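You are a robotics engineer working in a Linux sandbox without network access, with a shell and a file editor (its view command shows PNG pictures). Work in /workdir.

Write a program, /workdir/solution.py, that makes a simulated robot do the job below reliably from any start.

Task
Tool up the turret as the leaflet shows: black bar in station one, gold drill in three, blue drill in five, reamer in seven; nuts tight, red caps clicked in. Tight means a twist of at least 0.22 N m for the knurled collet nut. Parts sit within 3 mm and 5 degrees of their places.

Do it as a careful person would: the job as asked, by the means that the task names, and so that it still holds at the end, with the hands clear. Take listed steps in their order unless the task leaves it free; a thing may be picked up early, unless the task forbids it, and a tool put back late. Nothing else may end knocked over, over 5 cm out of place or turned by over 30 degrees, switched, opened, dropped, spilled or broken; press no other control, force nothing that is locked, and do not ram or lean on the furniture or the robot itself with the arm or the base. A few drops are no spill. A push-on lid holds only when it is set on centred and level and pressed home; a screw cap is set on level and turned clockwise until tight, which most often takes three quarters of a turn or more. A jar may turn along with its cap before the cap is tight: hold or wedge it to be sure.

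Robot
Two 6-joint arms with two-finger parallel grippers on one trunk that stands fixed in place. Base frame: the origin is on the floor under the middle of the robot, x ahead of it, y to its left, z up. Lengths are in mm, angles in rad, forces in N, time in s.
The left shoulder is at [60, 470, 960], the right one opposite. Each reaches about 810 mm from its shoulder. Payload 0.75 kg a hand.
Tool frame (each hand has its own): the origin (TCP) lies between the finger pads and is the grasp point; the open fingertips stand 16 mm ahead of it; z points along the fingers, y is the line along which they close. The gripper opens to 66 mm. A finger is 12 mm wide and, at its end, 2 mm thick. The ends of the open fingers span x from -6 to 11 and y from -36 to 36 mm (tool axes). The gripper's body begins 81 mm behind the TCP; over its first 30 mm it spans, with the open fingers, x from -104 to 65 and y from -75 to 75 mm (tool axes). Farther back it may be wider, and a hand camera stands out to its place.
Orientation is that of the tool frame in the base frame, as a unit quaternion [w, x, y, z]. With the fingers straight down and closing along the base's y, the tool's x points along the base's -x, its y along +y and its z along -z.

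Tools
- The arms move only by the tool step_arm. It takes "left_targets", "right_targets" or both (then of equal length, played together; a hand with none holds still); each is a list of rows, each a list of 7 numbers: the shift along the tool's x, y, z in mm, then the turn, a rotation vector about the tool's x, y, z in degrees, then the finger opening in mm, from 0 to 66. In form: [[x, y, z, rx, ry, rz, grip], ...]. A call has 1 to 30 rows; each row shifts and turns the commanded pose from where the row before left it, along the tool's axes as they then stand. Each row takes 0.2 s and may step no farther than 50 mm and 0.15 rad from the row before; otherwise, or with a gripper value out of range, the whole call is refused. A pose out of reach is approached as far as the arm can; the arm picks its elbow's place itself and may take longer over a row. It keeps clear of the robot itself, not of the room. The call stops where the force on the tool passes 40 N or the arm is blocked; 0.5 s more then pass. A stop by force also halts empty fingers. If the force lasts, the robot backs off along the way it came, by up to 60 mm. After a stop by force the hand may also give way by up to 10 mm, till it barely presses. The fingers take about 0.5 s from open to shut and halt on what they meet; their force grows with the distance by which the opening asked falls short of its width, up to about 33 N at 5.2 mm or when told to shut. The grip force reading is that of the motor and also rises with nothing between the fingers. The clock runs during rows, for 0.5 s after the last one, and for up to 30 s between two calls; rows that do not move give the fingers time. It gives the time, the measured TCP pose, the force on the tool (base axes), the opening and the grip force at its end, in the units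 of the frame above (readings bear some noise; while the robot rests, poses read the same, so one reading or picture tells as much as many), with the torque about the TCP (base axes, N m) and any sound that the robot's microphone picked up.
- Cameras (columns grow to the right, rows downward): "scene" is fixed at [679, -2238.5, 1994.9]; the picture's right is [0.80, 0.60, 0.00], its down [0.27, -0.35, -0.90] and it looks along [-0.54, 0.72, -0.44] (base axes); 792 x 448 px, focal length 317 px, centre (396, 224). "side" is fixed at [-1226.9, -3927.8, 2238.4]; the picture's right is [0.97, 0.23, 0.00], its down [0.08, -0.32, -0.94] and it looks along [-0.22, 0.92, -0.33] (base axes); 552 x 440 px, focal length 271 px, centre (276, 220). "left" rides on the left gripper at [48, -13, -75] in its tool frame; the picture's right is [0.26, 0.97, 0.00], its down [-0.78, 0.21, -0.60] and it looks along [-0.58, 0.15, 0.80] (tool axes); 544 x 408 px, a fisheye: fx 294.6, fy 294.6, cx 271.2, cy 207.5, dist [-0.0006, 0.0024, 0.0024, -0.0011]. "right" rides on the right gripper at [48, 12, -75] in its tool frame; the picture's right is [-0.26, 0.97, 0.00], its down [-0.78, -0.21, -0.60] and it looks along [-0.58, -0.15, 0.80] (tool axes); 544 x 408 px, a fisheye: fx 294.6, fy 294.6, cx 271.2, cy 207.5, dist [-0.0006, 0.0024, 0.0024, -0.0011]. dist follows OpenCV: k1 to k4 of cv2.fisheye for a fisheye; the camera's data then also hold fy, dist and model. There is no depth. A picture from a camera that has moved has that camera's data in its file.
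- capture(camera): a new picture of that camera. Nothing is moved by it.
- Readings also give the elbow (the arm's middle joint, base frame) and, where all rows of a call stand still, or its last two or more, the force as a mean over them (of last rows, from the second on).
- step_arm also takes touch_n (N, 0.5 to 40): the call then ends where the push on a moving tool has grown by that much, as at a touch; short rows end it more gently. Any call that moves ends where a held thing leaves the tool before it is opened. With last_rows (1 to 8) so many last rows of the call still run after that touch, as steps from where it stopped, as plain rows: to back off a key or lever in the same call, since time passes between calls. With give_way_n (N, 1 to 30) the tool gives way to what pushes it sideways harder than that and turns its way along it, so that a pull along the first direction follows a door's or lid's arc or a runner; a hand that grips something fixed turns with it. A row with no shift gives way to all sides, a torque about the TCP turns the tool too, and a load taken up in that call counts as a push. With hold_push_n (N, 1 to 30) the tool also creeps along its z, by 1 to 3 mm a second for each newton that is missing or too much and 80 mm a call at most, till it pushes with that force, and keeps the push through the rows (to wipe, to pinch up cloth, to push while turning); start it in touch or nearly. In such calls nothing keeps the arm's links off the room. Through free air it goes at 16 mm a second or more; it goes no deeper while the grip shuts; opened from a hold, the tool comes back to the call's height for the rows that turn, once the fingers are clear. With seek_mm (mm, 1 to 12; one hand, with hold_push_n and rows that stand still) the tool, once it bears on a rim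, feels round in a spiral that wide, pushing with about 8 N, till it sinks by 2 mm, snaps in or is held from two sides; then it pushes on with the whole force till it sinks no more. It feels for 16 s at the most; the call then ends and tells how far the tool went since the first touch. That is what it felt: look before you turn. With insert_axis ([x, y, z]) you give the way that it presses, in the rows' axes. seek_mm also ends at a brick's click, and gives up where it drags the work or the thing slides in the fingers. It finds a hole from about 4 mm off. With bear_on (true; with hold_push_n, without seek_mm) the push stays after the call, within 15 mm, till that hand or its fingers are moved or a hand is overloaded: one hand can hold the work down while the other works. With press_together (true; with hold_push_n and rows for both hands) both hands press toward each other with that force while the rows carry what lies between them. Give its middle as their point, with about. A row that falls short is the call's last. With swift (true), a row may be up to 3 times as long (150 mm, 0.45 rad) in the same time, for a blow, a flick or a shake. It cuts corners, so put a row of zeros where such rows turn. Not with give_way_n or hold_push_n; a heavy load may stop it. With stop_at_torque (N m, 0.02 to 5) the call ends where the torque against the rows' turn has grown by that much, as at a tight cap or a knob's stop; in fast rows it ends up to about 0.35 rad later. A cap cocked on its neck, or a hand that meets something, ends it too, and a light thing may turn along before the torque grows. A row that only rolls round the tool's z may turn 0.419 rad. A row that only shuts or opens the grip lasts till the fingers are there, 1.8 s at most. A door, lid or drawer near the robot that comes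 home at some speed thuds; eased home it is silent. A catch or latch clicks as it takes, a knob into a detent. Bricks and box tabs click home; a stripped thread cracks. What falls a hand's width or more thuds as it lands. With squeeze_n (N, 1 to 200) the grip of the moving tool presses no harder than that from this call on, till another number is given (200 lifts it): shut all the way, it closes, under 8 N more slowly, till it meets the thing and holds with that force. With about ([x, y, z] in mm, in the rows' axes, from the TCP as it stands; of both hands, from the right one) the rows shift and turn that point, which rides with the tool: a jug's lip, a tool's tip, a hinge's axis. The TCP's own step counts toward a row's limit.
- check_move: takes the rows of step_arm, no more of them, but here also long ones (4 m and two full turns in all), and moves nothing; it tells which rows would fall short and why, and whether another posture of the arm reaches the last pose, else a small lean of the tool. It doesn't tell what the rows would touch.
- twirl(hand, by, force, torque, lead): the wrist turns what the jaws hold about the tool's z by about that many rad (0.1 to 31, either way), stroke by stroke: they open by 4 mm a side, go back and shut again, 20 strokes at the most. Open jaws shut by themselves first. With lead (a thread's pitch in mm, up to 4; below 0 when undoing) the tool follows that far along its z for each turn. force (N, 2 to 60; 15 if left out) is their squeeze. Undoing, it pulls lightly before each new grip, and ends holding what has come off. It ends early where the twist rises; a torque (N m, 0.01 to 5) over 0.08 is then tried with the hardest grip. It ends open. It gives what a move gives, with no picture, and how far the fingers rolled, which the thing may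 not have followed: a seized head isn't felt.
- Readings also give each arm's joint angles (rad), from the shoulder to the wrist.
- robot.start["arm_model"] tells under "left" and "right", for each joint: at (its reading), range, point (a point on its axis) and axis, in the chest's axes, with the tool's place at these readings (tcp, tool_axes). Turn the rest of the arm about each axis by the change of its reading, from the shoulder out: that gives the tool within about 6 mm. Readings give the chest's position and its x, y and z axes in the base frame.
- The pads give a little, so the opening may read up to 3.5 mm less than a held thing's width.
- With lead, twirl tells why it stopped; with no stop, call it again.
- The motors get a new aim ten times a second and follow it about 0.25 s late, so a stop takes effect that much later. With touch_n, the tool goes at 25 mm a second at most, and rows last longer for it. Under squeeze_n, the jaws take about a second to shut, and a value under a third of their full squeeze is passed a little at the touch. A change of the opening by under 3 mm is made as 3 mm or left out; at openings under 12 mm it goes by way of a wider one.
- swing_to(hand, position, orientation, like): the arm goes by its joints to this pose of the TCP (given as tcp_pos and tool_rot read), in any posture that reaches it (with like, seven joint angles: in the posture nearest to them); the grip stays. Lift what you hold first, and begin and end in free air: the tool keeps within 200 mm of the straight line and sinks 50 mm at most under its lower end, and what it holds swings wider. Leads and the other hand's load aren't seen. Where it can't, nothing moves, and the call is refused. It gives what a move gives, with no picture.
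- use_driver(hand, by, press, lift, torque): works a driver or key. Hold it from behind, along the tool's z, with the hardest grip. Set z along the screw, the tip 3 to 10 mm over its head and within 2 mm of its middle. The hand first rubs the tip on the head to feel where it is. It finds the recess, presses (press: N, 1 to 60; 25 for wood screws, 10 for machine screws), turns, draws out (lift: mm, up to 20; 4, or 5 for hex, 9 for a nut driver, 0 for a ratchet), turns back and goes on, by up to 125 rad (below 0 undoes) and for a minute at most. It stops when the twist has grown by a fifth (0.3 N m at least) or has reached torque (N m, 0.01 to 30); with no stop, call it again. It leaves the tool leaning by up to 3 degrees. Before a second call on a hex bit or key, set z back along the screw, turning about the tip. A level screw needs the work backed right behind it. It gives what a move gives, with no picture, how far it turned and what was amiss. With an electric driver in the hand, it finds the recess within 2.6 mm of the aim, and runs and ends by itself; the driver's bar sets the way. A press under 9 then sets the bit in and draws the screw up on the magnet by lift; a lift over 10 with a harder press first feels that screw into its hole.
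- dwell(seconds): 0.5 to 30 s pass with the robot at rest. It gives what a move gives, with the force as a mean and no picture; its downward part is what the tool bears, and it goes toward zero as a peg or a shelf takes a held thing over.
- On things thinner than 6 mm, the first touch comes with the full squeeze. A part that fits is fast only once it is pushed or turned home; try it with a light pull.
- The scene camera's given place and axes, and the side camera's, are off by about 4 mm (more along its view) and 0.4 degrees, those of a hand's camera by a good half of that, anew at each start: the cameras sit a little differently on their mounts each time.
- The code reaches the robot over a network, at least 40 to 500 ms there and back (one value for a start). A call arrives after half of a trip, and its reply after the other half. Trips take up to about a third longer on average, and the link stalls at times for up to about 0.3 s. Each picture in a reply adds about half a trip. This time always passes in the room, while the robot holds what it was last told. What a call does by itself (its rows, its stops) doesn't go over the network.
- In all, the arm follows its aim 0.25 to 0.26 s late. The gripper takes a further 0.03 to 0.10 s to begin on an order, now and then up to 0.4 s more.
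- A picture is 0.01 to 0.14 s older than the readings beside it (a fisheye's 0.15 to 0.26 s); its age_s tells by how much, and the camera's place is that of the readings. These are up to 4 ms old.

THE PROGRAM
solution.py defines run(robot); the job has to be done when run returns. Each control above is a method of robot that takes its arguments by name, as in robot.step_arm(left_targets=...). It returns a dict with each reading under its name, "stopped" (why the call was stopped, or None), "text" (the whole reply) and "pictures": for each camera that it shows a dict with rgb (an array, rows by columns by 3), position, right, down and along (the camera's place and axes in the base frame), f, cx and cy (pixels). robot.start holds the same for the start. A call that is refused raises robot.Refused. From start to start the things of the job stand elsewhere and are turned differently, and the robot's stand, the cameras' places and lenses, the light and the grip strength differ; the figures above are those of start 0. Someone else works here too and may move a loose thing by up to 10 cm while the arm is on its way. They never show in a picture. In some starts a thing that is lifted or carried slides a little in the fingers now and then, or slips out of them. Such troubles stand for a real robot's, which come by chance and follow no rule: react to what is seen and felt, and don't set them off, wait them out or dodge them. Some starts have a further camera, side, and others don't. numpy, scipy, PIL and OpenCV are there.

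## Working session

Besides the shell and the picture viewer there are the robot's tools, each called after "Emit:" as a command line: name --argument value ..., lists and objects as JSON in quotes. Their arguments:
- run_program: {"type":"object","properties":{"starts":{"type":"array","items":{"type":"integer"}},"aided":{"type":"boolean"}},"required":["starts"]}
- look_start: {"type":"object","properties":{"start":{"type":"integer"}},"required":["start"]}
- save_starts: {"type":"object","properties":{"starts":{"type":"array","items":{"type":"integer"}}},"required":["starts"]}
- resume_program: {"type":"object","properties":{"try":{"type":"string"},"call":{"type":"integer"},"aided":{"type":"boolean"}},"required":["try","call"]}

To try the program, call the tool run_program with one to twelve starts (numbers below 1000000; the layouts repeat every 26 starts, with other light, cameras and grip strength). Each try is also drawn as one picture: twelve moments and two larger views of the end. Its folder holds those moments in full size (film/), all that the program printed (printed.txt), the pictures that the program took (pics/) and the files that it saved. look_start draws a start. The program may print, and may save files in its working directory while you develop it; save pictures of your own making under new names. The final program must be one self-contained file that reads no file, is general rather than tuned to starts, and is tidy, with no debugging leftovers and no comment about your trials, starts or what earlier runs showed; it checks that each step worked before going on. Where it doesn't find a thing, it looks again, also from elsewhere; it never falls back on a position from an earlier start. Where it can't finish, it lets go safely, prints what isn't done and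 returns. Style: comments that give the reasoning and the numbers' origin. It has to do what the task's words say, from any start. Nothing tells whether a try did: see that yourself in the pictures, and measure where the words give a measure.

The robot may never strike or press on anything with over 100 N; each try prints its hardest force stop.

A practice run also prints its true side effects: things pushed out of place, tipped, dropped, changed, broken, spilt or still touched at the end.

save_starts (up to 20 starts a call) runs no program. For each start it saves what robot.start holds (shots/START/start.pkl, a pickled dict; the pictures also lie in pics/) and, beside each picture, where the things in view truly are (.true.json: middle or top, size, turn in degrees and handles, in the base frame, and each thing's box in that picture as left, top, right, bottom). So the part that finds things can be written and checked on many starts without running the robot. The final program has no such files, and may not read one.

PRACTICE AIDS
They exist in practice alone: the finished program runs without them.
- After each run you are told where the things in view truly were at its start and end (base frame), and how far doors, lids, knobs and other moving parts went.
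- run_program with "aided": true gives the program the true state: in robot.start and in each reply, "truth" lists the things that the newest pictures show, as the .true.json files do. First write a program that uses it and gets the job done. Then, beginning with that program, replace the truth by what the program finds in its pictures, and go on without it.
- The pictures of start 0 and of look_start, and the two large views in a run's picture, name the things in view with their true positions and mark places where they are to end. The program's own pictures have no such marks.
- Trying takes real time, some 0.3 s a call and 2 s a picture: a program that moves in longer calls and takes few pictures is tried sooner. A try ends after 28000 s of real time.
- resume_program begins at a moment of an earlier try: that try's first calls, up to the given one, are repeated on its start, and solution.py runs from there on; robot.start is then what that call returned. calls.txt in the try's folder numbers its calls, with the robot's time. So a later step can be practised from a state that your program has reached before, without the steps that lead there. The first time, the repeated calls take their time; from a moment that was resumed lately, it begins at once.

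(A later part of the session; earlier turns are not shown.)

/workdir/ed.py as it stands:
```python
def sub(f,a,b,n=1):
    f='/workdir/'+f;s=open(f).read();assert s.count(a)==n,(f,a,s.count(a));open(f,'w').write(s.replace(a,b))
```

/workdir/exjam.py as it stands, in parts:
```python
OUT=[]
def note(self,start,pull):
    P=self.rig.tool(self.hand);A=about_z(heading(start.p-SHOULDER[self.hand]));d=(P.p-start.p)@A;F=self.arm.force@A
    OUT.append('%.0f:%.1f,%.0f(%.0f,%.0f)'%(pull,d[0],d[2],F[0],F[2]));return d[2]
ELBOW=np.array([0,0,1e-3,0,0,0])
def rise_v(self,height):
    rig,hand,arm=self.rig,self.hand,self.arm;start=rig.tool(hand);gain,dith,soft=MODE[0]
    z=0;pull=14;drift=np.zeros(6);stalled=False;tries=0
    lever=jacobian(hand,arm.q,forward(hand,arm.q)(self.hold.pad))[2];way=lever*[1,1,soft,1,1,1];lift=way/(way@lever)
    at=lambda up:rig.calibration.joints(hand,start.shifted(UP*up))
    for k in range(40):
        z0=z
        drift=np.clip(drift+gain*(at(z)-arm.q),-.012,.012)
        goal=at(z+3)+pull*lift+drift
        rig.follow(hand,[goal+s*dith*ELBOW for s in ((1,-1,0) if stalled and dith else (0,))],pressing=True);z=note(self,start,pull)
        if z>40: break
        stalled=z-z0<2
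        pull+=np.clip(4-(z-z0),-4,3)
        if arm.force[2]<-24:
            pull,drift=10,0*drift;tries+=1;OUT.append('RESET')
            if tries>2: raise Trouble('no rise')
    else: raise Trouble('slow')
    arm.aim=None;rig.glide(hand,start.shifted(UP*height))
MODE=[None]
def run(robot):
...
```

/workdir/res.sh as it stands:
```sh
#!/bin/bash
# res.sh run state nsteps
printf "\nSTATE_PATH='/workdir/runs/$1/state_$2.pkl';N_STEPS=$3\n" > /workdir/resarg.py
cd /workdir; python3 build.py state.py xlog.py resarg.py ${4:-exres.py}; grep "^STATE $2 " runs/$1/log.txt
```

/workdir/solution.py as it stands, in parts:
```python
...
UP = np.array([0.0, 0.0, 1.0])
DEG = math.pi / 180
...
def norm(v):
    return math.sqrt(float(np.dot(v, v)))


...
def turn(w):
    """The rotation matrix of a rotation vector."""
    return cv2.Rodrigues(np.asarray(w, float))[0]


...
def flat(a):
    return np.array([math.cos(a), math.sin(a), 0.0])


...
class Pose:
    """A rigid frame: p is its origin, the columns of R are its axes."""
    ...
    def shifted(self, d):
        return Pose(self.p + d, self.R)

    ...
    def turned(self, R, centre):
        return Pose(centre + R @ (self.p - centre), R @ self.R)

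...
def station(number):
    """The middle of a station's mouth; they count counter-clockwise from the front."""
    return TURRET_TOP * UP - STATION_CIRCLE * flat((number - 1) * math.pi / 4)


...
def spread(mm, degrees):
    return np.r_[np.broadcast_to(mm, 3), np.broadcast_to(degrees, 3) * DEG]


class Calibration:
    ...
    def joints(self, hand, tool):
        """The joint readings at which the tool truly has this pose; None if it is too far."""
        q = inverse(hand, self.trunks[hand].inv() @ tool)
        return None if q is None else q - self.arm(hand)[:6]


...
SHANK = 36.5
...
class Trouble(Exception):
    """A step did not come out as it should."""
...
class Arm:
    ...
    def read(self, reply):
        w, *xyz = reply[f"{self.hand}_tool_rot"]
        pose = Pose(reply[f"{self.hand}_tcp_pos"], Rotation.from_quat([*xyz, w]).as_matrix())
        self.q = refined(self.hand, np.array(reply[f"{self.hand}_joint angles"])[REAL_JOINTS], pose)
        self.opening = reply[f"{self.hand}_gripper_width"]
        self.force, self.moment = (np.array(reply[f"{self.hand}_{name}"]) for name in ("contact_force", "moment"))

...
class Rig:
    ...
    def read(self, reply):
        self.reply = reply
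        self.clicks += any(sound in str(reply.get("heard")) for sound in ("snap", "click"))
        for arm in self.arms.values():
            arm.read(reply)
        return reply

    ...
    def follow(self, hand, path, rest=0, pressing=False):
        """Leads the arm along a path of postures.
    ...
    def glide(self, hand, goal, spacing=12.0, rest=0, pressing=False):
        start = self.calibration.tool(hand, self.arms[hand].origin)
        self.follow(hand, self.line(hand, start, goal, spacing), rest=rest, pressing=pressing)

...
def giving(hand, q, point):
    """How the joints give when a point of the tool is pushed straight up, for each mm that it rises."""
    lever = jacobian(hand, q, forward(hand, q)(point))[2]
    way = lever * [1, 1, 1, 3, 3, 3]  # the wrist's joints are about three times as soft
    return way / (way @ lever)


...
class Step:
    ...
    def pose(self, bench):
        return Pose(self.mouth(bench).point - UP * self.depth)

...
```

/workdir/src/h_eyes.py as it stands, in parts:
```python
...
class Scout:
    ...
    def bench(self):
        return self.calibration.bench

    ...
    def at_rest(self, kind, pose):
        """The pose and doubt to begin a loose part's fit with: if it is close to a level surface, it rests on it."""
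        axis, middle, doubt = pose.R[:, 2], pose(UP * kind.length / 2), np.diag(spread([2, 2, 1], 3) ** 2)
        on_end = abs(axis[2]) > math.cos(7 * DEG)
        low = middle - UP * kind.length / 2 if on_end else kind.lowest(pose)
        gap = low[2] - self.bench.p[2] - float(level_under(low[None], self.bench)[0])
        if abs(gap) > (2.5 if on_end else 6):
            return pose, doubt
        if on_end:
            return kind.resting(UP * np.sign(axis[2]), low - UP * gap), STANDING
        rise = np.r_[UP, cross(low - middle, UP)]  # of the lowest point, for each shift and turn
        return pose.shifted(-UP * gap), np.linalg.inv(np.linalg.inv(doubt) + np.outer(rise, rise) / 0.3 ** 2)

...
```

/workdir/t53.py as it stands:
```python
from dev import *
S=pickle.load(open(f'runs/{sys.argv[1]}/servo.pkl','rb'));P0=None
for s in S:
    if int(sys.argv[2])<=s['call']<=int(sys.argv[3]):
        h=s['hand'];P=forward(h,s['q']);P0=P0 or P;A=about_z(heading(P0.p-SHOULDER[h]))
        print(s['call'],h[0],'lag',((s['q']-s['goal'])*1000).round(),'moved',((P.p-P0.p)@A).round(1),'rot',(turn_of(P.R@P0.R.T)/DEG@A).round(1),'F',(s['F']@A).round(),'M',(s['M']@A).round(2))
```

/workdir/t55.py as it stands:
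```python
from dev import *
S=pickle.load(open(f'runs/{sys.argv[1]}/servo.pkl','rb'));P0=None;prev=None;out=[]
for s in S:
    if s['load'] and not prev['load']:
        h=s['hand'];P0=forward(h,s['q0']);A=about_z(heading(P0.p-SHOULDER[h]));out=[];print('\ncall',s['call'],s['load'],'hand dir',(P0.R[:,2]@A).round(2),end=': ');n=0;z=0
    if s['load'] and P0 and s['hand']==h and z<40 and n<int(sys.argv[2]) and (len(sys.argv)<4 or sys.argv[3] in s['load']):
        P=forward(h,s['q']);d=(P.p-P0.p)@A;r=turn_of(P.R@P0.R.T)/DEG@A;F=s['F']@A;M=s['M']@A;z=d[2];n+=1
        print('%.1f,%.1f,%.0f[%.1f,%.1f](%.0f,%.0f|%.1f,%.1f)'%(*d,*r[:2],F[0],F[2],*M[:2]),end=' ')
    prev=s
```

Emit:
resume_program --try "041_start107" --call 598 --aided true

```text
start 107: the program ran to its end; ended at 1811 s after 820 calls; force stops 10, the hardest at 40 N; side effects: none; picture: runs/048_start107/film.png
truly, at the start (base frame, mm): boring holder middle [440.0, 299.0, 775.0], turned 180.0 degrees; boring holder middle [378.0, 109.0, 775.0], turned 173.0 degrees; reducing sleeve middle [482.0, -414.0, 759.0], turned -146.0 degrees; collet holder middle [363.0, 344.0, 778.0], turned -130.0 degrees; collet holder middle [660.0, 129.0, 778.0], turned -146.0 degrees; spring collet middle [628.0, -424.0, 759.0], turned -170.0 degrees; short spot drill middle [605.0, -338.0, 785.0], turned -90.0 degrees; knurled collet nut middle [564.0, 439.0, 753.0], turned 29.0 degrees; knurled collet nut middle [453.0, 175.0, 753.0], turned 19.0 degrees; blanking cap middle [392.0, -34.0, 754.0], turned -164.0 degrees; blanking cap middle [383.0, -262.0, 754.0], turned -64.0 degrees; blanking cap middle [387.0, -170.0, 754.0], turned -80.0 degrees; blanking cap middle [418.0, -95.0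, 754.0], turned 11.0 degrees
truly, at the end (base frame, mm): reducing sleeve middle [735.0, -190.0, 759.0], turned -180.0 degrees; boring holder middle [378.0, 109.0, 775.0], turned 173.0 degrees; collet holder middle [545.0, 103.0, 804.0], turned -128.0 degrees; spring collet middle [545.0, -63.0, 835.0], turned 115.0 degrees; collet holder middle [545.0, -63.0, 804.0], turned -138.0 degrees; spring collet middle [544.0, 103.0, 835.0], turned 51.0 degrees; twist drill middle [545.0, -62.0, 872.0], turned -77.0 degrees; reamer middle [544.0, 103.0, 867.0], turned -135.0 degrees; knurled collet nut middle [545.0, 103.0, 845.0], turned -4.0 degrees; blanking cap middle [604.0, 79.0, 802.0], turned -179.0 degrees; blanking cap middle [604.0, -39.0, 802.0], turned 155.0 degrees; blanking cap middle [486.0, -39.0, 802.0], turned 115.0 degrees; blanking cap middle [486.0, 79.0, 802.0], turned 115.0 degrees; leaflet middle [839.0, 100.0, 873.0], turned -80.0 degrees
```

```bash
cd /workdir; grep -h "^JT\|^no \|TROUBLE" runs/048*/log.txt | cut -c1-420
```

```text
JT 30 80 spin 320 (0, 0, 1.2) no rise 41 14:-0.4,0(1,-13) 17:0.4,1(13,-12) 20:0.4,1(2,-15) 23:0.4,2(10,-12) 26:0.2,3(-2,-16) 29:0.7,3(13,-15) 32:0.7,4(2,-18) 35:0.8,4(-1,-18) 38:1.1,5(9,-18) 41:1.9,7(3,-23) 43:2.0,8(20,-20) 46:2.1,8(8,-25) RESET 10:1.9,7(4,-4) 13:1.9,7(15,-12) 16:1.7,7(3,-14) 19:1.8,8(13,-14) 22:1.7,8(4,-16) 25:1.6,9(12,-16) 28:1.6,9(17,-17) 31:1.8,10(7,-19) 34:1.7,10(9,-19) 37:1.8,11(17,-20) 40:1.8,
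JT 30 80 spin 320 (0.5, 0, 1.2) no rise 42 14:-0.5,0(13,-14) 17:-0.3,0(1,-14) 20:-0.1,1(5,-14) 23:0.4,2(0,-15) 26:0.4,2(-1,-16) 29:0.6,3(8,-17) 32:0.7,3(8,-19) 35:0.8,4(20,-19) 38:0.8,4(17,-21) 41:0.9,4(16,-21) 44:1.3,5(20,-22) 47:1.5,6(15,-25) RESET 10:0.8,5(-2,-4) 13:-0.2,5(3,-13) 16:-0.3,5(2,-12) 19:0.3,5(7,-13) 22:0.4,6(6,-15) 25:0.3,6(9,-15) 28:0.8,6(23,-15) 31:0.8,7(15,-18) 34:0.9,8(11,-20) 37:1.0,8(7,-21) 40:1
JT 30 80 spin 320 (0, 8, 1.2) the left arm was stopped in ro 14 14:-0.3,0(13,-9) 17:-0.6,2(22,-9) 19:-1.3,4(17,-14) 21:-1.6,5(6,-17) 24:-2.0,6(20,-17) 27:-2.4,6(14,-21) 30:-2.2,7(17,-20) 33:-2.3,7(15,-22) 36:-2.3,7(14,-21) 39:-1.2,9(18,-19) 40:-0.9,10(18,-20) 43:-0.7,11(15,-22) 46:1.4,15(14,-22) 46:1.3,16(15,-24)
JT 30 80 spin 320 (0.5, 8, 1.2) ok 38 14:-0.1,-0(0,-12) 17:-0.2,0(2,-13) 20:0.4,2(-3,-14) 23:0.9,3(5,-14) 25:0.9,4(10,-15) 28:1.7,4(16,-17) 31:1.6,5(20,-18) 34:1.4,5(17,-20) 37:1.6,6(17,-20) 40:3.0,8(31,-19) 42:3.0,9(21,-25) RESET 10:-1.7,5(-1,-8) 13:-1.7,5(-8,-3) 16:-0.9,5(8,-10) 19:0.1,6(8,-12) 22:0.4,7(18,-11) 25:0.8,8(5,-15) 28:0.9,9(7,-16) 31:1.4,11(14,-17) 33:1.4,12(24,-18) 36:1.7,12(19,-20) 39:1.9,13(24,-19) 4
JT 30 80 spin 320 (0, 0, 1.6) slow 42 14:-0.6,0(1,-9) 17:-0.4,1(-1,-10) 20:0.1,2(7,-8) 23:0.3,3(-2,-15) 26:0.4,3(7,-14) 29:0.8,5(-2,-16) 31:0.8,6(8,-16) 34:1.0,6(8,-18) 37:1.1,7(4,-20) 40:2.2,8(17,-18) 42:2.3,9(9,-21) 45:2.5,9(15,-23) 48:3.5,11(9,-23) 50:4.0,14(2,-24) 51:4.2,14(20,-22) 54:4.3,14(14,-27) RESET 10:4.0,14(13,-2) 13:2.9,11(23,-13) 16:2.8,11(1,-6) 19:2.8,11(10,-13) 22:2.8,11(8,-15) 25:2.7,12(12,-14) 28:2.
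JT 30 80 spin 320 (0.5, 8, 1.6) ok 14 14:-1.0,1(3,-8) 17:-0.8,1(13,-5) 20:-0.5,1(10,-8) 23:-0.4,2(9,-8) 26:-0.3,3(11,-14) 29:0.0,6(6,-15) 30:0.3,10(-0,-16) 30:0.3,13(2,-16) 31:0.8,15(-0,-17) 32:0.7,22(-0,-15) 30:0.6,27(-0,-17) 29:0.7,32(5,-15) 27:0.3,38(2,-15) 26:-0.2,44(5,-15)
JT 50 48 spin 270 (0, 0, 1.2) no rise 36 14:-0.1,0(0,-13) 17:0.1,0(8,-14) 20:0.1,0(-1,-15) 23:0.1,1(7,-16) 26:0.1,1(13,-20) 29:0.2,1(9,-19) 32:0.2,1(11,-21) 35:0.2,2(13,-22) 38:0.1,2(7,-23) 41:0.1,2(9,-25) RESET 10:-0.1,1(4,-4) 13:-0.2,1(12,-13) 16:-0.3,1(16,-13) 19:-0.4,1(4,-16) 22:-0.3,1(10,-18) 25:-0.3,1(14,-18) 28:-0.2,2(15,-19) 31:-0.2,2(7,-20) 34:-0.1,3(11,-21) 37:-0.1,3(15,-24) RESET 10:0.0,3(-10,-2) 13:-0.0,3
JT 50 48 spin 270 (0.5, 0, 1.2) no rise 39 14:-0.1,0(16,-16) 17:-0.2,1(12,-15) 20:-0.4,2(4,-16) 23:0.1,4(-3,-16) 25:-0.0,4(7,-18) 28:-0.0,5(5,-19) 31:0.0,5(9,-20) 34:-0.0,5(11,-21) 37:-0.1,5(-3,-21) 40:-0.0,6(4,-23) 43:0.0,6(12,-24) RESET 10:-0.1,3(8,-6) 13:-0.1,3(2,-5) 16:-0.2,5(-7,-11) 18:-0.2,5(7,-13) 21:-0.2,5(17,-14) 24:-0.1,5(5,-15) 27:-0.2,6(14,-16) 30:-0.2,6(6,-18) 33:-0.2,6(7,-18) 36:-0.0,6(0,-19) 39:0.1,7(9
JT 50 48 spin 270 (0, 8, 1.2) the left arm was stopped in ro 9 14:-0.1,1(-5,-12) 17:0.2,2(6,-14) 20:0.6,3(-5,-12) 23:0.1,4(16,-16) 26:0.2,4(19,-17) 29:0.1,4(14,-21) 32:0.4,5(9,-19) 35:0.3,5(23,-21) 38:0.2,6(27,-23)
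JT 50 48 spin 270 (0.5, 8, 1.2) the left arm was stopped in ro 8 14:0.0,0(2,-13) 17:0.5,0(18,-15) 20:0.6,2(15,-16) 22:0.6,5(14,-16) 23:0.5,6(18,-18) 26:0.5,6(24,-21) 29:0.7,7(26,-20) 32:0.5,8(25,-23)
JT 50 48 spin 270 (0, 0, 1.6) no rise 39 14:-0.2,0(-2,-12) 17:-0.1,0(9,-16) 20:-0.0,1(11,-16) 23:0.0,1(-1,-17) 26:0.0,2(7,-18) 29:0.1,2(5,-18) 32:-0.1,3(4,-20) 35:-0.1,3(8,-21) 38:0.0,4(1,-21) 41:0.1,4(17,-24) 44:0.2,5(3,-24) RESET 10:0.2,4(-0,-4) 13:0.3,3(13,-13) 16:0.1,3(3,-13) 19:0.2,3(3,-14) 22:0.0,3(4,-15) 25:-0.0,4(5,-17) 28:-0.1,4(14,-19) 31:-0.0,5(7,-21) 34:0.1,6(-4,-19) 36:0.1,7(9,-22) 39:0.1,7(17,-24) 42:0.
JT 50 48 spin 270 (0.5, 8, 1.6) no rise 41 14:-0.9,-0(-5,-7) 17:-0.2,1(3,-6) 20:-0.2,1(11,-7) 23:-0.1,1(9,-7) 26:-0.0,1(21,-12) 29:-0.0,2(6,-11) 32:0.1,2(8,-12) 35:0.0,2(2,-19) 38:-0.0,3(12,-19) 41:0.0,3(20,-21) 44:0.1,5(2,-22) 46:0.1,5(17,-25) RESET 10:-0.1,5(-10,-3) 13:0.1,4(14,-10) 16:-0.1,4(15,-13) 19:-0.1,4(9,-13) 22:-0.1,4(14,-16) 25:-0.2,5(-3,-15) 28:-0.1,5(3,-14) 31:-0.2,5(13,-18) 34:0.1,6(11,-18) 37:0.0,7(20
JT 20 80 spin 310 (0, 0, 1.2) the left arm was stopped in ro 18 14:-1.1,2(-2,-10) 16:-0.8,2(7,-12) 19:0.0,3(19,-12) 22:-0.4,3(1,-15) 25:0.3,6(10,-14) 27:0.4,6(13,-15) 30:0.9,8(8,-17) 33:1.1,8(7,-18) 36:1.5,10(9,-19) 38:2.2,11(17,-20) 41:2.2,11(11,-21) 44:2.4,13(25,-20) 46:2.4,13(18,-22) 49:2.5,14(11,-24) 52:3.7,19(9,-23) 52:5.3,22(19,-23) 52:6.5,26(24,-21) 52:7.0,29(28,-23)
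JT 20 80 spin 310 (0.5, 0, 1.2) the left arm was stopped in ro 25 14:-0.3,-0(16,-12) 17:-0.9,0(4,-15) 20:-0.7,1(6,-14) 23:0.3,3(-1,-15) 25:0.8,4(10,-13) 28:0.8,5(8,-17) 31:0.9,5(23,-17) 34:0.8,6(14,-19) 37:0.7,6(19,-21) 40:0.8,7(15,-21) 43:1.1,7(22,-23) 46:1.5,8(26,-22) 49:1.5,10(22,-26) RESET 10:0.2,10(9,-5) 13:-0.3,8(24,-11) 16:-0.4,9(18,-11) 19:0.3,9(27,-12) 22:-0.1,10(12,-17) 25:-0.2,11(5,-17) 28:0.2,13(6,-18) 30
JT 20 80 spin 310 (0, 8, 1.2) the left arm was stopped in ro 6 14:-0.1,-0(14,-7) 17:-0.7,0(11,-9) 20:-0.2,2(27,-9) 23:-1.0,1(20,-10) 26:-0.1,3(17,-15) 28:-0.6,3(24,-17)
JT 20 80 spin 310 (0.5, 8, 1.2) the left arm was stopped in ro 6 14:-0.9,1(8,-6) 17:-0.3,2(0,-11) 20:1.7,6(12,-10) 20:0.4,6(8,-13) 23:0.8,5(33,-14) 26:0.5,5(18,-14)
JT 20 80 spin 310 (0, 0, 1.6) the left arm was stopped in ro 18 14:0.0,0(2,-11) 17:0.1,1(9,-12) 20:-0.0,1(0,-14) 23:0.6,4(-3,-15) 24:1.0,7(-5,-14) 25:1.3,8(-4,-15) 28:1.7,11(-0,-17) 29:2.1,11(24,-15) 32:2.0,12(7,-19) 35:2.2,13(22,-17) 38:3.2,16(27,-16) 39:3.2,16(30,-19) 42:3.0,16(12,-24) 45:3.3,18(31,-20) 47:3.3,18(20,-24) 50:3.3,18(27,-22) 53:3.4,18(24,-26) RESET
JT 20 80 spin 310 (0.5, 8, 1.6) the left arm was stopped in ro 9 14:-0.4,1(-6,-12) 17:0.3,1(27,-10) 20:-0.4,2(9,-13) 23:0.7,5(25,-10) 24:0.7,5(17,-16) 27:0.4,5(25,-14) 30:0.8,7(33,-12) 32:0.7,10(35,-15) 33:0.7,10(29,-19)
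```

```bash
cd /workdir; ulimit -v 3000000; python3 t53.py 048_start107 8 24 | cut -c1-150; grep -n "^TAKE" runs/048*/log.txt | cut -c1-140 | sed -n '6,8p;13p'
```

```text
8 l lag [ 0. -3.  3. -3.  8.  3.] moved [0. 0. 0.] rot [0. 0. 0.] F [-15.  -0.   2.] M [-0.01  0.16  0.09]
9 l lag [ 0.  2. -2.  1.  1.  1.] moved [ 2.  -0.8 -0.7] rot [-0.2 -0.4 -0. ] F [-15.  -0.   3.] M [-0.02  0.14  0.13]
11 l lag [ 1. 20. 12. -4.  2.  1.] moved [ 1.6 -1.  -0.6] rot [-0.1 -0.1 -0.2] F [  1.   1. -13.] M [ 0.02 -0.22 -0.12]
12 l lag [ 1. 24. 10. -2.  4. -4.] moved [ 2.5 -1.2  0.7] rot [ 0.  -0.2 -0.4] F [ 13.   1. -12.] M [ 0.04  0.45 -0.07]
13 l lag [ 2. 28. 14. -6.  0. -2.] moved [ 2.5 -1.2  0.8] rot [ 0.1 -0.2 -0.4] F [  2.   1. -15.] M [ 0.07 -0.16 -0.11]
14 l lag [ 2. 31. 16. -6.  2. -2.] moved [ 2.5 -1.2  1.1] rot [ 0.1 -0.2 -0.4] F [ 10.   2. -12.] M [ 0.19  0.35 -0.11]
15 l lag [ 2. 33. 19. -5.  3. -2.] moved [ 2.3 -1.1  1.9] rot [ 0.1 -0.2 -0.4] F [ -2.   0. -16.] M [ 0.13 -0.15 -0.12]
16 l lag [ 2. 38. 19. -7.  5.  1.] moved [ 2.8 -1.   2.6] rot [ 0.1 -0.2 -0.3] F [ 13.   0. -15.] M [ 0.06  0.48 -0.12]
17 l lag [ 2. 42. 21. -7.  5.  1.] moved [ 2.8 -1.   3.1] rot [ 0.1 -0.2 -0.3] F [  2.   1. -18.] M [ 0.03 -0.1  -0.12]
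18 l lag [ 2. 46. 23. -7.  6.  1.] moved [ 3.  -1.3  3.7] rot [ 0.1 -0.2 -0.3] F [ -1.   0. -18.] M [ 0.22 -0.05 -0.07]
19 l lag [ 2. 49. 23. -7.  9.  4.] moved [ 3.2 -1.   4.7] rot [ 0.1 -0.2 -0.1] F [  9.   1. -18.] M [ 0.09  0.52 -0.08]
20 l lag [ 2. 53. 22. -8. 10.  4.] moved [ 4.  -1.1  6.3] rot [ 0.1 -0.3 -0.1] F [  3.   1. -23.] M [ 0.12 -0.27 -0.12]
21 l lag [ 3. 59. 22. -9. 12.  5.] moved [ 4.1 -1.2  7. ] rot [ 0.2 -0.2 -0.1] F [ 20.   0. -20.] M [0.11 0.58 0.  ]
22 l lag [ 2. 63. 25. -5. 10. -1.] moved [ 4.2 -1.3  7.1] rot [ 0.1 -0.2 -0.3] F [  8.  -0. -25.] M [ 0.16 -0.25  0.02]
23 l lag [ 2. 22. -0. -3. -2. -2.] moved [ 4.  -1.3  6.7] rot [ 0.1 -0.3 -0.3] F [ 4.  1. -4.] M [ 0.02 -0.14 -0.02]
24 l lag [ 2. 25.  2. -4. -0. -2.] moved [ 4.  -1.3  6.7] rot [ 0.1 -0.3 -0.3] F [ 15.  -0. -12.] M [ 0.12  0.18 -0.04]
26:TAKE chuck with the reamer left lean 30 h80 spin 320 open 58 cost 0.0 [-0.8 83.4 25.4] lift 62.0 call 285 t 1192.6
34:TAKE chuck with the reamer left lean 50 h48 spin 270 open 62 cost 0.8 [-0.8 83.4 25.4] lift 62.0 call 336 t 1244.2
38:TAKE chuck with the reamer left lean 50 h48 spin 270 open 62 cost 0.8 [-0.8 83.4 25.4] lift 62.0 call 386 t 1297.2
60:TAKE chuck with the reamer left lean 20 h80 spin 310 open 58 cost 0.0 [-0.8 83.4 25.4] lift 62.0 call 624 t 1598.8
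```

```bash
cd /workdir; ulimit -v 3000000; python3 t55.py 048_start107 14 | sed -n '7,10p' | cut -c1-700; echo; python3 t55.py 045_start107 22 | sed -n '6p;14p' | cut -c1-1000
```

```text
call 297 chuck with the reamer hand dir [ 0.51  0.02 -0.86]: -0.9,0.1,1[0.0,0.5](3,-8|0.1,-0.3) -0.8,0.4,1[-0.0,0.4](13,-5|-0.1,0.5) -0.5,0.4,1[-0.0,0.4](10,-8|0.0,0.4) -0.4,0.3,2[-0.0,0.4](9,-8|0.0,0.1) -0.2,-0.1,3[0.3,0.3](11,-14|-0.0,0.1) 0.0,0.3,6[-0.1,0.2](7,-15|0.1,-0.1) 0.3,0.4,10[0.0,-0.1](-0,-16|-0.0,-0.1) 0.3,0.4,13[0.0,0.0](2,-16|-0.0,-0.0) 0.8,0.5,16[0.1,0.0](-0,-17|-0.0,-0.1) 0.7,0.6,22[0.0,-0.0](-0,-15|0.0,-0.1) 0.6,0.6,27[0.1,-0.1](-0,-17|0.0,-0.1) 0.6,0.8,33[0.1,-0.5](5,-15|0.0,-0.1) 0.2,1.9,38[0.4,0.1](2,-15|0.0,-0.2) -0.2,2.1,44[0.5,-0.1](5,-15|0.0,-0.1) 
call 347 chuck with the reamer hand dir [ 0.41 -0.59 -0.69]: -0.1,0.1,0[0.2,-0.0](0,-13|-0.1,-0.0) 0.2,0.3,0[0.4,0.0](8,-14|-0.1,0.0) 0.2,0.2,0[0.4,0.0](-1,-15|0.0,-0.0) 0.2,0.4,1[0.6,0.0](7,-16|-0.2,0.3) 0.1,0.4,1[0.6,0.0](13,-20|-0.0,0.2) 0.3,0.4,1[0.6,-0.0](9,-19|0.1,0.2) 0.3,0.4,2[0.6,-0.0](11,-21|-0.1,0.2) 0.3,0.4,2[0.7,-0.0](13,-22|0.1,0.3) 0.2,0.3,2[0.6,0.0](7,-23|0.1,-0.1) 0.2,0.3,2[0.6,-0.0](9,-25|0.1,0.1) -0.0,0.4,1[0.6,-0.1](4,-4|-0.2,0.3) -0.1,0.4,1[0.8,-0.0](12,-13|0.0,0.2) -0.2,0.3,1[0.8,-0.2](16,-13|0.2,0.3) -0.3,0.1,1[0.9,-0.3](4,-16|0.1,0.1) 
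call 399 chuck with the reamer hand dir [ 0.42 -0.59 -0.69]: -0.1,-0.1,0[0.2,0.2](16,-16|-0.1,-0.1) -0.2,0.4,1[0.3,0.0](12,-15|0.1,0.2) -0.3,0.2,2[0.2,-0.0](4,-16|0.1,-0.1) 0.1,0.2,4[-0.0,0.3](-3,-16|0.1,-0.1) 0.0,0.2,4[-0.1,0.2](7,-18|0.0,0.0) 0.1,0.4,4[0.1,0.2](5,-19|-0.0,0.1) 0.1,0.4,5[0.2,0.2](8,-20|-0.2,0.2) 0.1,0.4,5[0.3,0.1](11,-21|-0.2,0.4) 0.0,0.4,5[0.4,0.2](-3,-21|0.0,0.1) 0.1,0.3,5[0.4,0.1](4,-23|-0.1,0.3) 0.2,0.4,6[0.4,0.1](11,-24|0.2,0.3) -0.0,0.3,3[0.5,0.3](7,-6|0.1,0.1) 0.0,-0.0,3[0.4,-0.1](2,-5|0.2,0.2) -0.1,0.3,5[0.2,0.1](-7,-11|0.1,0.1) 
call 457 chuck with the reamer hand dir [ 0.42 -0.59 -0.69]: -0.0,0.2,1[0.3,0.1](-5,-12|0.1,-0.2) 0.3,0.1,2[0.5,0.2](6,-14|0.2,-0.0) 0.7,-0.1,3[0.6,0.2](-5,-12|0.3,-0.0) 0.2,-0.1,4[0.7,0.1](16,-16|0.1,0.2) 0.3,0.0,4[0.6,0.2](19,-17|0.1,0.3) 0.2,-0.1,4[0.3,0.2](14,-21|-0.0,0.0) 0.6,0.0,5[0.4,0.1](9,-19|0.2,0.2) 0.4,-0.0,5[0.4,0.1](23,-21|-0.1,0.3) 0.3,-0.1,6[0.4,0.2](27,-23|0.0,0.4) -0.5,0.2,3[0.7,0.3](3,-2|-0.2,0.0) 

call 188 chuck with the reamer hand dir [ 0.42 -0.59 -0.69]: -0.6,0.1,1[0.3,0.5](21,-17|0.1,-0.1) -0.7,0.1,1[0.3,0.5](16,-17|0.1,-0.2) -0.7,0.1,1[0.3,0.5](10,-17|0.1,-0.4) -0.6,0.6,2[0.3,0.7](3,-17|0.1,-0.4) -0.6,0.8,3[0.4,0.8](12,-16|0.1,-0.0) -0.3,0.6,5[0.2,0.7](8,-16|0.1,-0.2) -0.5,0.5,7[0.2,0.7](8,-16|0.1,-0.1) 0.0,1.0,11[0.3,0.4](16,-16|0.1,-0.1) -0.5,0.8,13[0.2,0.8](6,-15|0.1,-0.2) -0.3,1.0,16[0.3,0.7](8,-16|0.1,-0.2) -0.5,1.2,18[0.2,0.8](6,-16|0.1,-0.2) -0.4,1.0,20[0.2,0.8](5,-17|0.1,-0.2) -0.2,1.5,22[0.2,0.9](2,-17|0.1,-0.2) -0.2,1.5,22[0.2,0.9](1,-16|0.1,-0.2) -0.0,1.5,23[0.2,1.0](2,-17|0.1,-0.3) 0.5,1.6,27[0.3,0.7](10,-16|0.1,-0.1) 0.5,1.6,30[0.3,0.6](14,-15|-0.0,0.1) 0.7,1.8,32[0.3,0.8](13,-17|-0.0,-0.1) 1.1,1.9,35[0.3,0.6](10,-15|0.1,-0.2) 1.0,2.0,38[0.3,0.6](9,-16|0.0,-0.1) 0.4,2.0,42[0.3,0.8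](9,-16|0.1,-0.2) 
call 590 chuck with the reamer hand dir [ 0.48 -0.69 -0.55]: -0.2,0.1,0[0.1,0.5](10,-18|-0.0,-0.2) -0.3,0.1,0[0.2,0.5](10,-18|-0.1,-0.2) -0.3,0.8,1[0.2,0.7](8,-19|-0.1,-0.2) 0.0,0.5,2[0.1,0.6](9,-16|0.1,-0.1) 0.1,0.4,5[0.2,0.4](9,-17|0.1,-0.1) 0.4,0.7,8[0.3,0.5](16,-17|0.1,-0.1) 0.4,0.8,11[0.3,0.6](14,-16|0.1,-0.1) 0.6,0.7,12[0.3,0.6](12,-16|0.2,-0.2) 0.4,0.7,14[0.3,0.6](13,-17|0.1,-0.1) 0.5,0.8,17[0.3,0.7](11,-16|0.1,-0.2) 0.6,0.8,20[0.3,0.7](11,-16|0.1,-0.2) 0.7,0.8,23[0.2,0.8](11,-17|0.1,-0.1) 0.9,1.0,27[0.3,0.5](16,-17|0.2,-0.1) 1.0,1.0,30[0.3,0.6](14,-17|0.1,-0.1) 0.9,1.0,34[0.2,0.7](14,-16|0.1,-0.1) 0.6,0.7,37[0.1,0.9](9,-16|0.1,-0.2) 0.9,0.7,42[0.3,0.7](12,-16|0.1,-0.2) 
```

```bash
cd /workdir; cat src/i_plan.py; sed -n 1,60p src/c_bench.py
```

```text
# ---------------------------------------------------------------------------- choosing a grasp
BACK_OFF = 42.0  # from this far back along the fingers the hand has the part in view and is clear
LEG_COST = 7.0  # what setting a part down on the way and taking it anew counts against a plan


class Hold:
    """A way to hold a part: the hand, its lean against the part's axis and the height gripped.

    pad is the point of the tool that is put on the axis, 6 mm short of the fingertips as a rule.
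    cost is what speaks against the hold wherever it is used.
    """

    def __init__(self, hand, lean, height, depth=10.0, cost=0.0):
        self.hand, self.lean, self.height, self.cost = hand, lean, height, cost
        self.pad = np.array([3.5, 0.0, depth])
        self.key = (hand, round(lean, 3), round(height, 1), round(depth, 1))

    @staticmethod
    def of(hand, grasp):
        """The hold that a part has with this pose in the tool."""
        axis = grasp.R[:, 2]
        height = (np.array([3.5, 0.0, 10.0]) - grasp.p) @ axis
        hold = Hold(hand, math.atan2(-axis[0], -axis[2]), height)
        hold.pad = grasp(UP * height)
        return hold

    def suits(self, kind):
        """Whether the pads lie on the part, and the rest of the hand is clear of it."""
        origin = Pose(np.zeros(3))
        # Beyond the part's end, only pads that point down its side get hold of it.
        if self.height > kind.length - 1.5 and abs(self.lean) > (55 if self.height > kind.length else 95) * DEG:
            return False
        own = placed(hand_balls(self.hand, grip_width(kind, self.height) + 2), self.tool(origin, 0.0))
        return clearance(own, kind.rods(origin)) > -1.5

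    def tool(self, pose, spin):
        """The tool's pose on a part, coming at it from the side that spin gives."""
        R = aimed(spin, self.lean)
        return pose @ Pose(UP * self.height - R @ self.pad, R)


class Mouth:
    """A narrow place on a part's way down: where its foot is then, and the part, if any, that forms it."""

    def __init__(self, point, part=None, guides=True):
        self.point, self.part = point, part
        self.guides = guides  # whether it leads the part on to its seat


def lift_to_clear(kind, pose, solids):
    """How far the part has to go up to be well clear of all round it; the arm sags by up to 10 mm."""
    balls = placed(kind.balls, pose)
    return 12.0 + next((up for up in range(10, 130, 5) if clearance(balls + [0, 0, up, 0], solids, 9.0) >= 9.0), 130)


class Site:
    """A place where a part rests or is to rest, and the mouth, if any, that it has to pass to get there."""

    def __init__(self, kind, pose, solids, mouth=None, limit=math.inf):
        # A turned part looks the same from all sides. With its x axis in the upright plane, the
        # spins 0 and pi are those at which the fingers close level.
        self.pose = Pose(pose.p, along(pose.R[:, 2]))
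        self.kind, self.solids, self.mouth = kind, solids, mouth
        self.limit = limit  # the most that a hold and the way to come at the site with it may cost
        self.options = {}

    @cached_property
    def lift(self):
        return lift_to_clear(self.kind, self.pose, self.solids)

    def nearby(self, reach):
        return [solid for solid in self.solids if norm(solid.centre - self.pose.p) < solid.reach + reach]


def backed_off(tool, distance=BACK_OFF):
    return tool.shifted(-distance * tool.R[:, 2])


def grip_width(kind, height):
    """The widest that the part is under pads at that height."""
    return 2 * max(kind.radius_at(z) for z in np.clip(height + np.array([-3, 0, 3]), 0, kind.length))


def jaw_rooms(kind, height):
    """Openings for coming at a part: with 8 mm to spare on each side, or less where it is crowded."""
    return [min(OPEN, grip_width(kind, height) + spare) for spare in (16, 8, 5)]


def strain(q):
    """What speaks against a posture: a straight elbow or wrist, and joints near their ends."""
    return (max(0.0, 0.9 - q[2]) * 8 + max(0.0, 0.75 - q[2]) * 22 + max(0.0, 0.6 - q[4]) * 10 + 0.8 * abs(q[3])
            + max(0.0, 0.25 - joint_room(q)) * 10)


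def ill_repute(rig, hold, site):
    """What speaks against a hold where one much like it has gone wrong."""
    return 5.0 * sum(norm(place - site.pose.p) < 8 and other.hand == hold.hand and abs(other.height - hold.height) < 3
                     and abs(other.lean - hold.lean) < 15 * DEG for place, other in rig.setbacks)


class Approach:
    """How a hand comes at a site: from which side, and with the jaws how far open."""

    def __init__(self, cost, spin, opening):
        self.cost, self.spin, self.opening = cost, spin, opening


def postures_for(rig, hand, poses):
    """The postures for poses that follow each other, or None if the arm cannot take them all."""
    postures = []
    for pose in poses:
        q = rig.calibration.joints(hand, pose)
        if not usable(hand, q) or (postures and np.abs(q - postures[0]).max() > 0.9):
            return None
        postures.append(q)
    return postures


def best_approach(rig, hold, site):
    """The best way to come at a site with this hold, or None."""
    if hold.key in site.options:
        return site.options[hold.key]
    hand, reachable = hold.hand, []
    outward = unit(site.pose.p - SHOULDER[hand])
    for spin in np.arange(0, 360, 10 if abs(site.pose.R[2, 2]) > 0.8 else 5) * DEG:
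        tool = hold.tool(site.pose, spin)
        if tool.R[2, 2] > 0.05 or abs(tool.R[2, 1]) > 0.55 or tool.R[:, 2] @ outward < -0.55:
            continue
        poses = [tool, tool.shifted(UP * site.lift), backed_off(tool)]
        postures = postures_for(rig, hand, poses)
        if postures:
            reachable.append((max(strain(q) for q in postures) + 4 * abs(tool.R[2, 1]), spin, poses, postures))
    best, limit, solids = None, site.limit - hold.cost, site.nearby(330)
    for effort, spin, (tool, lifted, back), postures in sorted(reachable, key=lambda option: option[0]):
        for rank, opening in enumerate(jaw_rooms(site.kind, hold.height)):
            cost, own = effort + 4 * rank + ill_repute(rig, hold, site), hand_balls(hand, opening)
            if cost >= limit or clearance(placed(own, tool), solids, 1.0) < 0.5:
                continue
            # The fingertips end just over what the part stands on; the room to the sides is what counts.
            swept = [tool.shifted(6 * UP), backed_off(tool, BACK_OFF / 2), back, tool.shifted(UP * site.lift / 2), lifted]
            arm = link_balls(links(hand, postures[0])[1])
            gap = clearance(np.vstack([placed(own, pose) for pose in swept] + [arm]), solids, 7.0)
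            cost += 2.5 * (7.0 - gap)
            if gap > 1.0 and cost < limit:
                best, limit = Approach(cost, spin, opening), cost
    site.options[hold.key] = best
    return best


class Leg:
    """One carry: a hold that suits both the site it starts from and the one it ends at."""

    def __init__(self, cost, hold, source, target, taking):
        self.cost, self.hold, self.source, self.target, self.taking = cost, hold, source, target, taking


@lru_cache(maxsize=None)
def holds_of(kind):
    """All holds, best first.

    At a lean of about 30 degrees the camera sees both the part's foot and the hole under it. The
    grip by the very tips is for thin things that lie flat.
    """
    holds = [Hold(hand, lean * DEG, height, depth, abs(lean - 30) * 3 * DEG + 4 * (lean < 10) + 2 * rank + 5 * (depth > 10))
             for lean in range(-150, 151, 10) for rank, height in enumerate(kind.grips) for hand in HANDS
             for depth in ((10.0, 13.2) if kind in TOOLS and not rank else (10.0,))]
    return sorted((hold for hold in holds if hold.suits(kind)), key=lambda hold: hold.cost)


def best_leg(rig, source, target, limit=math.inf):
    """The best single carry between two sites that costs less than the limit, or None."""
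    best = None
    for hold in holds_of(source.kind):
        if hold.cost >= limit:
            break
        # The site that has been asked about more often has the answer at hand.
        first, second = sorted((source, target), key=lambda site: -len(site.options))
        one = best_approach(rig, hold, first)
        two = one and hold.cost + one.cost < limit and best_approach(rig, hold, second)
        if two and hold.cost + one.cost + two.cost < limit:
            limit = hold.cost + one.cost + two.cost
            best = Leg(limit, hold, source, target, source.options[hold.key])
    return best


def free_places(bench, solids, room, lying):
    """Level places with that much room round them, well apart, those nearest to both arms first."""
    points = bench(ground_grid(np.arange(-180, 200, 10.0), np.arange(-540, 541, 10.0))).reshape(-1, 3)
    level = level_under(points, bench)
    points[:, 2] += level
    ring = np.array([flat(a) for a in np.arange(8) * math.pi / 4])
    good = (level_under(points[:, None] + 24 * ring, bench) == level[:, None]).all(1) & (level < (1 if lying else 50))
    for _, _, holes, radius in RACKS.values():
        for hole in holes:
            good &= np.linalg.norm((points - bench([*hole, 0]))[:, :2], axis=1) > radius + 22
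    for solid in solids:
        for height in (12.0, 45.0):
            under = isinstance(solid, Prism) and solid.name in ("table", *RACKS)
            good &= (solid.distance(points + UP * height) > room) | (under and solid.high <= level)
    points, places = points[good], []
    while len(points):
        farthest = np.max([np.linalg.norm(points - shoulder, axis=1) for shoulder in SHOULDER.values()], 0)
        places.append(points[farthest.argmin()])
        points = points[np.linalg.norm(points - places[-1], axis=1) > 75]
    return places


def standing_rests(kind, bench, solids, slots):
    """Sites where the part can be stood on the way; a slender one needs a slot (mouth and depth) for that."""
    if not kind.stands:
        sites = [Site(kind, Pose(mouth.point - UP * depth), solids, mouth) for mouth, depth in slots]
        return [site for site in sites if clearance(np.array([[*(site.mouth.point + 12 * UP), 1]]), solids) > 1]
    return [Site(kind, Pose(place), solids) for place in free_places(bench, solids, kind.radius + 20, False)[:10]]


def lying_rests(kind, bench, solids):
    return [Site(kind, kind.resting(kind.lying_axis(a * DEG), place), solids)
            for place in free_places(bench, solids, kind.length / 2 + 22, True)[:9] for a in range(0, 360, 30)]


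def taking_cost(rig, site):
    """What speaks against the best way to take a part from the site."""
    least = math.inf
    for hold in holds_of(site.kind):
        approach = hold.cost < least and best_approach(rig, hold, site)
        least = min(least, hold.cost + approach.cost) if approach else least
    return least


def first_leg(rig, source, target, slots, limit=math.inf):
    """The cost of the best way from source to target, and its first carry; or None.

    Where no one hold suits both sites, the part is set down on the way: upright to change hands,
    lying to be turned round or over.
    """
    kind, bench = source.kind, rig.calibration.bench
    leg = best_leg(rig, source, target, limit)
    best = leg and (leg.cost, leg)

    def bound():
        return best[0] if best else limit

    if bound() < LEG_COST + 2 or taking_cost(rig, source) > bound():
        return best
    standing = standing_rests(kind, bench, source.solids, slots)
    onward = {site: best_leg(rig, site, target, bound() - LEG_COST) for site in standing}
    for site in standing:
        leg = onward[site] and best_leg(rig, source, site, bound() - LEG_COST - onward[site].cost)
        if leg:
            best = leg.cost + LEG_COST + onward[site].cost, leg
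    if bound() < 25 or angle_between(source.pose.R[:, 2], UP) < 30 * DEG:
        return best
    standing = sorted((site for site in standing if onward[site]), key=lambda site: onward[site].cost)[:3]
    for site in lying_rests(kind, bench, source.solids):
        leg = best_leg(rig, source, site, bound() - LEG_COST - 2)
        for end, rest in [(target, 0.0)] + [(via, LEG_COST + onward[via].cost) for via in standing] if leg else []:
            second = best_leg(rig, site, end, bound() - LEG_COST - leg.cost - rest)
            if second:
                best = leg.cost + LEG_COST + second.cost + rest, leg
    return best


DIP = 18.0  # how deep a tool goes into the bore of a part that it drags


def best_drag(rig, leg, source, limit):
    """The best place that a straight drag can bring the part to; None if taking it there costs more than the limit.

    The leg brings the tool from its slot into the part; afterwards the tool will be back there.
    """
    kind, pose, hand, best = source.kind, source.pose, leg.hold.hand, None
    later = source.solids + leg.source.kind.rods(leg.source.pose)
    tool = leg.hold.tool(leg.target.pose, leg.target.options[leg.hold.key].spin)
    balls = np.vstack([placed(hand_balls(hand, 12), tool), placed(kind.balls, pose.shifted(8 * UP))])
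    room = clearance(balls, source.solids, 7.0) - 1
    for towards in np.arange(24) * 15 * DEG:
        for way in range(10, 161, 10):
            shift = way * flat(towards)
            if (way / 100 > limit or clearance(balls + [*shift, 0], source.solids, room) < room
                    or not usable(hand, rig.calibration.joints(hand, tool.shifted(shift)))):
                break
            cost = math.inf if way % 30 else way / 100 + taking_cost(rig, Site(kind, pose.shifted(shift), later))
            if cost < limit:
                limit, best = cost, pose.p + shift
    return best


# ------------------------------------------------------------------------------- the fixtures
# Measured from calibrated hand camera pictures, in the bench's frame: its origin is on the table
# under the turret's middle, and station one lies towards -x.
TURRET_TOP, TURRET_APOTHEM, STATION_CIRCLE, STATION_RADIUS = 62.0, 116.1, 83.0, 10.25
HUB_RADIUS, HUB_TOP = 32.6, 65.3
OCTAGON = [TURRET_APOTHEM / math.cos(math.pi / 8) * flat((k + 0.5) * math.pi / 4)[:2] for k in range(8)]
# name: outline, top, holes, their radius
RACKS = {
    "holder rack": (rectangle(-45.3, 115.3, 164.8, 325.4), 43.6,
                    [(x, y) for x in (-5.1, 74.8) for y in (204.8, 284.7)], 10.8),
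    "small rack": (rectangle(-137.1, -12.7, -414.4, -165.5), 22.0,
                   [(x, y) for x in (-44.4, -106.2) for y in (-196.7, -258.5, -320.3, -382.1)], 10.65),
    "tool rack": (rectangle(32.3, 87.8, -385.2, -164.5), 33.0, [], 0.0)}
TOOL_SLOTS = [np.array([60.0, y, 5.0]) for y in (-192.5, -247.5, -302.5, -357.5)]
TABLE = rectangle(-215, 480, -595, 595)
LEAFLET_WIDTH, LEAFLET_DEPTH, LEAFLET_HEIGHT = 420.0, 193.0, 265.0


def station(number):
    """The middle of a station's mouth; they count counter-clockwise from the front."""
    return TURRET_TOP * UP - STATION_CIRCLE * flat((number - 1) * math.pi / 4)


def fixture_solids(bench):
    return [Prism("turret", bench, OCTAGON, 0, TURRET_TOP),
            Prism("turret base", bench, rectangle(-100, 100, -100, 100), 0, 10),
            Rod("hub", bench(UP * TURRET_TOP), UP, HUB_TOP - TURRET_TOP, HUB_RADIUS)
            ] + [Prism(name, bench, rack[0], 0, rack[1]) for name, rack in RACKS.items()]


def room_solids(bench, leaflet):
    """The bench with all that stands on and round it; leaflet is the middle of its front edge."""
    half, slope = LEAFLET_WIDTH / 2, math.hypot(LEAFLET_DEPTH, LEAFLET_HEIGHT)
    sheet = bench @ leaflet @ Pose(np.zeros(3), about_y(math.atan2(LEAFLET_DEPTH, LEAFLET_HEIGHT)))
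    return fixture_solids(bench) + [
        Prism("leaflet", sheet, rectangle(-2, 30, -half, half), 0, slope),
        Prism("leaflet base", bench @ leaflet, rectangle(0, LEAFLET_DEPTH, -half, half), 0, 4),
        Prism("table", bench, TABLE, -60, 0),
        Prism("tool chest", bench, rectangle(-50, 500, 625, 1400), -700, 235)]


def outline(corners, z, bright_inside):
    lines = []
    for a, b in zip(corners, np.roll(corners, -1, 0)):
        way = unit([*(b - np.asarray(a)), 0])
        lines.append(Edges.line([*a, z] + 3 * way, [*b, z] - 3 * way, 6, bright_inside * cross(way, UP)))
    return Edges.joined(lines)


@lru_cache(maxsize=None)
def fixture_edges():
    edges = [outline(OCTAGON, TURRET_TOP, 0), Edges.circle(UP * HUB_TOP, HUB_RADIUS, 36, 1)]
    edges += [Edges.circle(station(n), STATION_RADIUS, 18, 1) for n in range(1, 9)]
    for corners, top, holes, radius in RACKS.values():
        edges.append(outline(corners, top, 1))
        edges += [Edges.circle(np.array([*hole, top]), radius, 12, 1) for hole in holes]
    return Edges.joined(edges)
```

```bash
cd /workdir; python3 - <<'EOF'
from ed import sub
sub('src/h_eyes.py','''        on_end = abs(axis[2]) > math.cos(7 * DEG)
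''','''        on_end = abs(axis[2]) > math.cos(7 * DEG)
        seat = min((self.bench(station(number)) - UP * SHANK for number in (1, 3, 5, 7)), key=lambda seat: norm(seat - pose.p))
        if on_end and kind.sections[0][1] == SHANK and norm(seat - pose.p) < 5:
            return Pose(seat), np.diag(spread(0.4, 0.1) ** 2)
''')
s=open('exjam.py').read()
a=s.index('def rise_v');b=s.index('MODE=[None]')
s=s[:a]+'''def rise_v(self,height):
    rig,hand,arm=self.rig,self.hand,self.arm;start=rig.tool(hand);step,pull,wob=MODE[0]
    z=0;stalls=0;tries=0;tilt=np.zeros(3)
    lift=giving(hand,arm.q,self.hold.pad)
    for k in range(30):
        z0=z
        tool=start.shifted(UP*(z+step));tool=tool.turned(turn(tilt),tool(self.hold.pad))
        rig.follow(hand,[rig.calibration.joints(hand,tool)+pull*lift],pressing=True);z=note(self,start,pull)
        if z>40: break
        if z-z0<2:
            if arm.force[2]>-17.5: pull+=3
            else:
                stalls+=1;tilt=wob*DEG*flat(2.4*stalls);OUT.append('W')
    else: raise Trouble('slow')
    arm.aim=None;rig.glide(hand,start.shifted(UP*height))
'''+s[b:]
open('exjam.py','w').write(s)
EOF
./res.sh 041_start107 12 1 exjam.py; cat >> solution.py <<'EOF'
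HAND='left'
HOLDS=[(l,h,m) for l,h in ((50,48),(30,80),(60,48),(20,80)) for m in ((6,14,0),(6,14,.8),(10,10,0),(10,10,.8))]
EOF
```

```text
STATE 12 call 598 t 902.3
```

Emit:
resume_program --try "041_start107" --call 598 --aided true

```text
start 107: the program ran to its end; ended at 1702 s after 728 calls; force stops 8, the hardest at 40 N; side effects: none; picture: runs/049_start107/film.png
truly, at the start (base frame, mm): boring holder middle [440.0, 299.0, 775.0], turned 180.0 degrees; boring holder middle [378.0, 109.0, 775.0], turned 173.0 degrees; reducing sleeve middle [482.0, -414.0, 759.0], turned -146.0 degrees; collet holder middle [363.0, 344.0, 778.0], turned -130.0 degrees; collet holder middle [660.0, 129.0, 778.0], turned -146.0 degrees; spring collet middle [628.0, -424.0, 759.0], turned -170.0 degrees; short spot drill middle [605.0, -338.0, 785.0], turned -90.0 degrees; knurled collet nut middle [564.0, 439.0, 753.0], turned 29.0 degrees; knurled collet nut middle [453.0, 175.0, 753.0], turned 19.0 degrees; blanking cap middle [392.0, -34.0, 754.0], turned -164.0 degrees; blanking cap middle [383.0, -262.0, 754.0], turned -64.0 degrees; blanking cap middle [387.0, -170.0, 754.0], turned -80.0 degrees; blanking cap middle [418.0, -95.0, 754.0], turned 11.0 degrees
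truly, at the end (base frame, mm): reducing sleeve middle [735.0, -190.0, 759.0], turned -180.0 degrees; boring holder middle [378.0, 109.0, 775.0], turned 173.0 degrees; collet holder middle [545.0, 103.0, 804.0], turned -133.0 degrees; spring collet middle [545.0, -63.0, 835.0], turned 115.0 degrees; collet holder middle [545.0, -63.0, 804.0], turned -138.0 degrees; spring collet middle [544.0, 103.0, 835.0], turned 47.0 degrees; twist drill middle [545.0, -62.0, 872.0], turned -77.0 degrees; reamer middle [544.0, 103.0, 867.0], turned -137.0 degrees; knurled collet nut middle [545.0, 103.0, 845.0], turned -5.0 degrees; blanking cap middle [604.0, 79.0, 802.0], turned -179.0 degrees; blanking cap middle [604.0, -39.0, 802.0], turned 155.0 degrees; blanking cap middle [486.0, -39.0, 802.0], turned 115.0 degrees; blanking cap middle [486.0, 79.0, 802.0], turned 115.0 degrees; leaflet middle [839.0, 100.0, 873.0], turned -80.0 degrees
```

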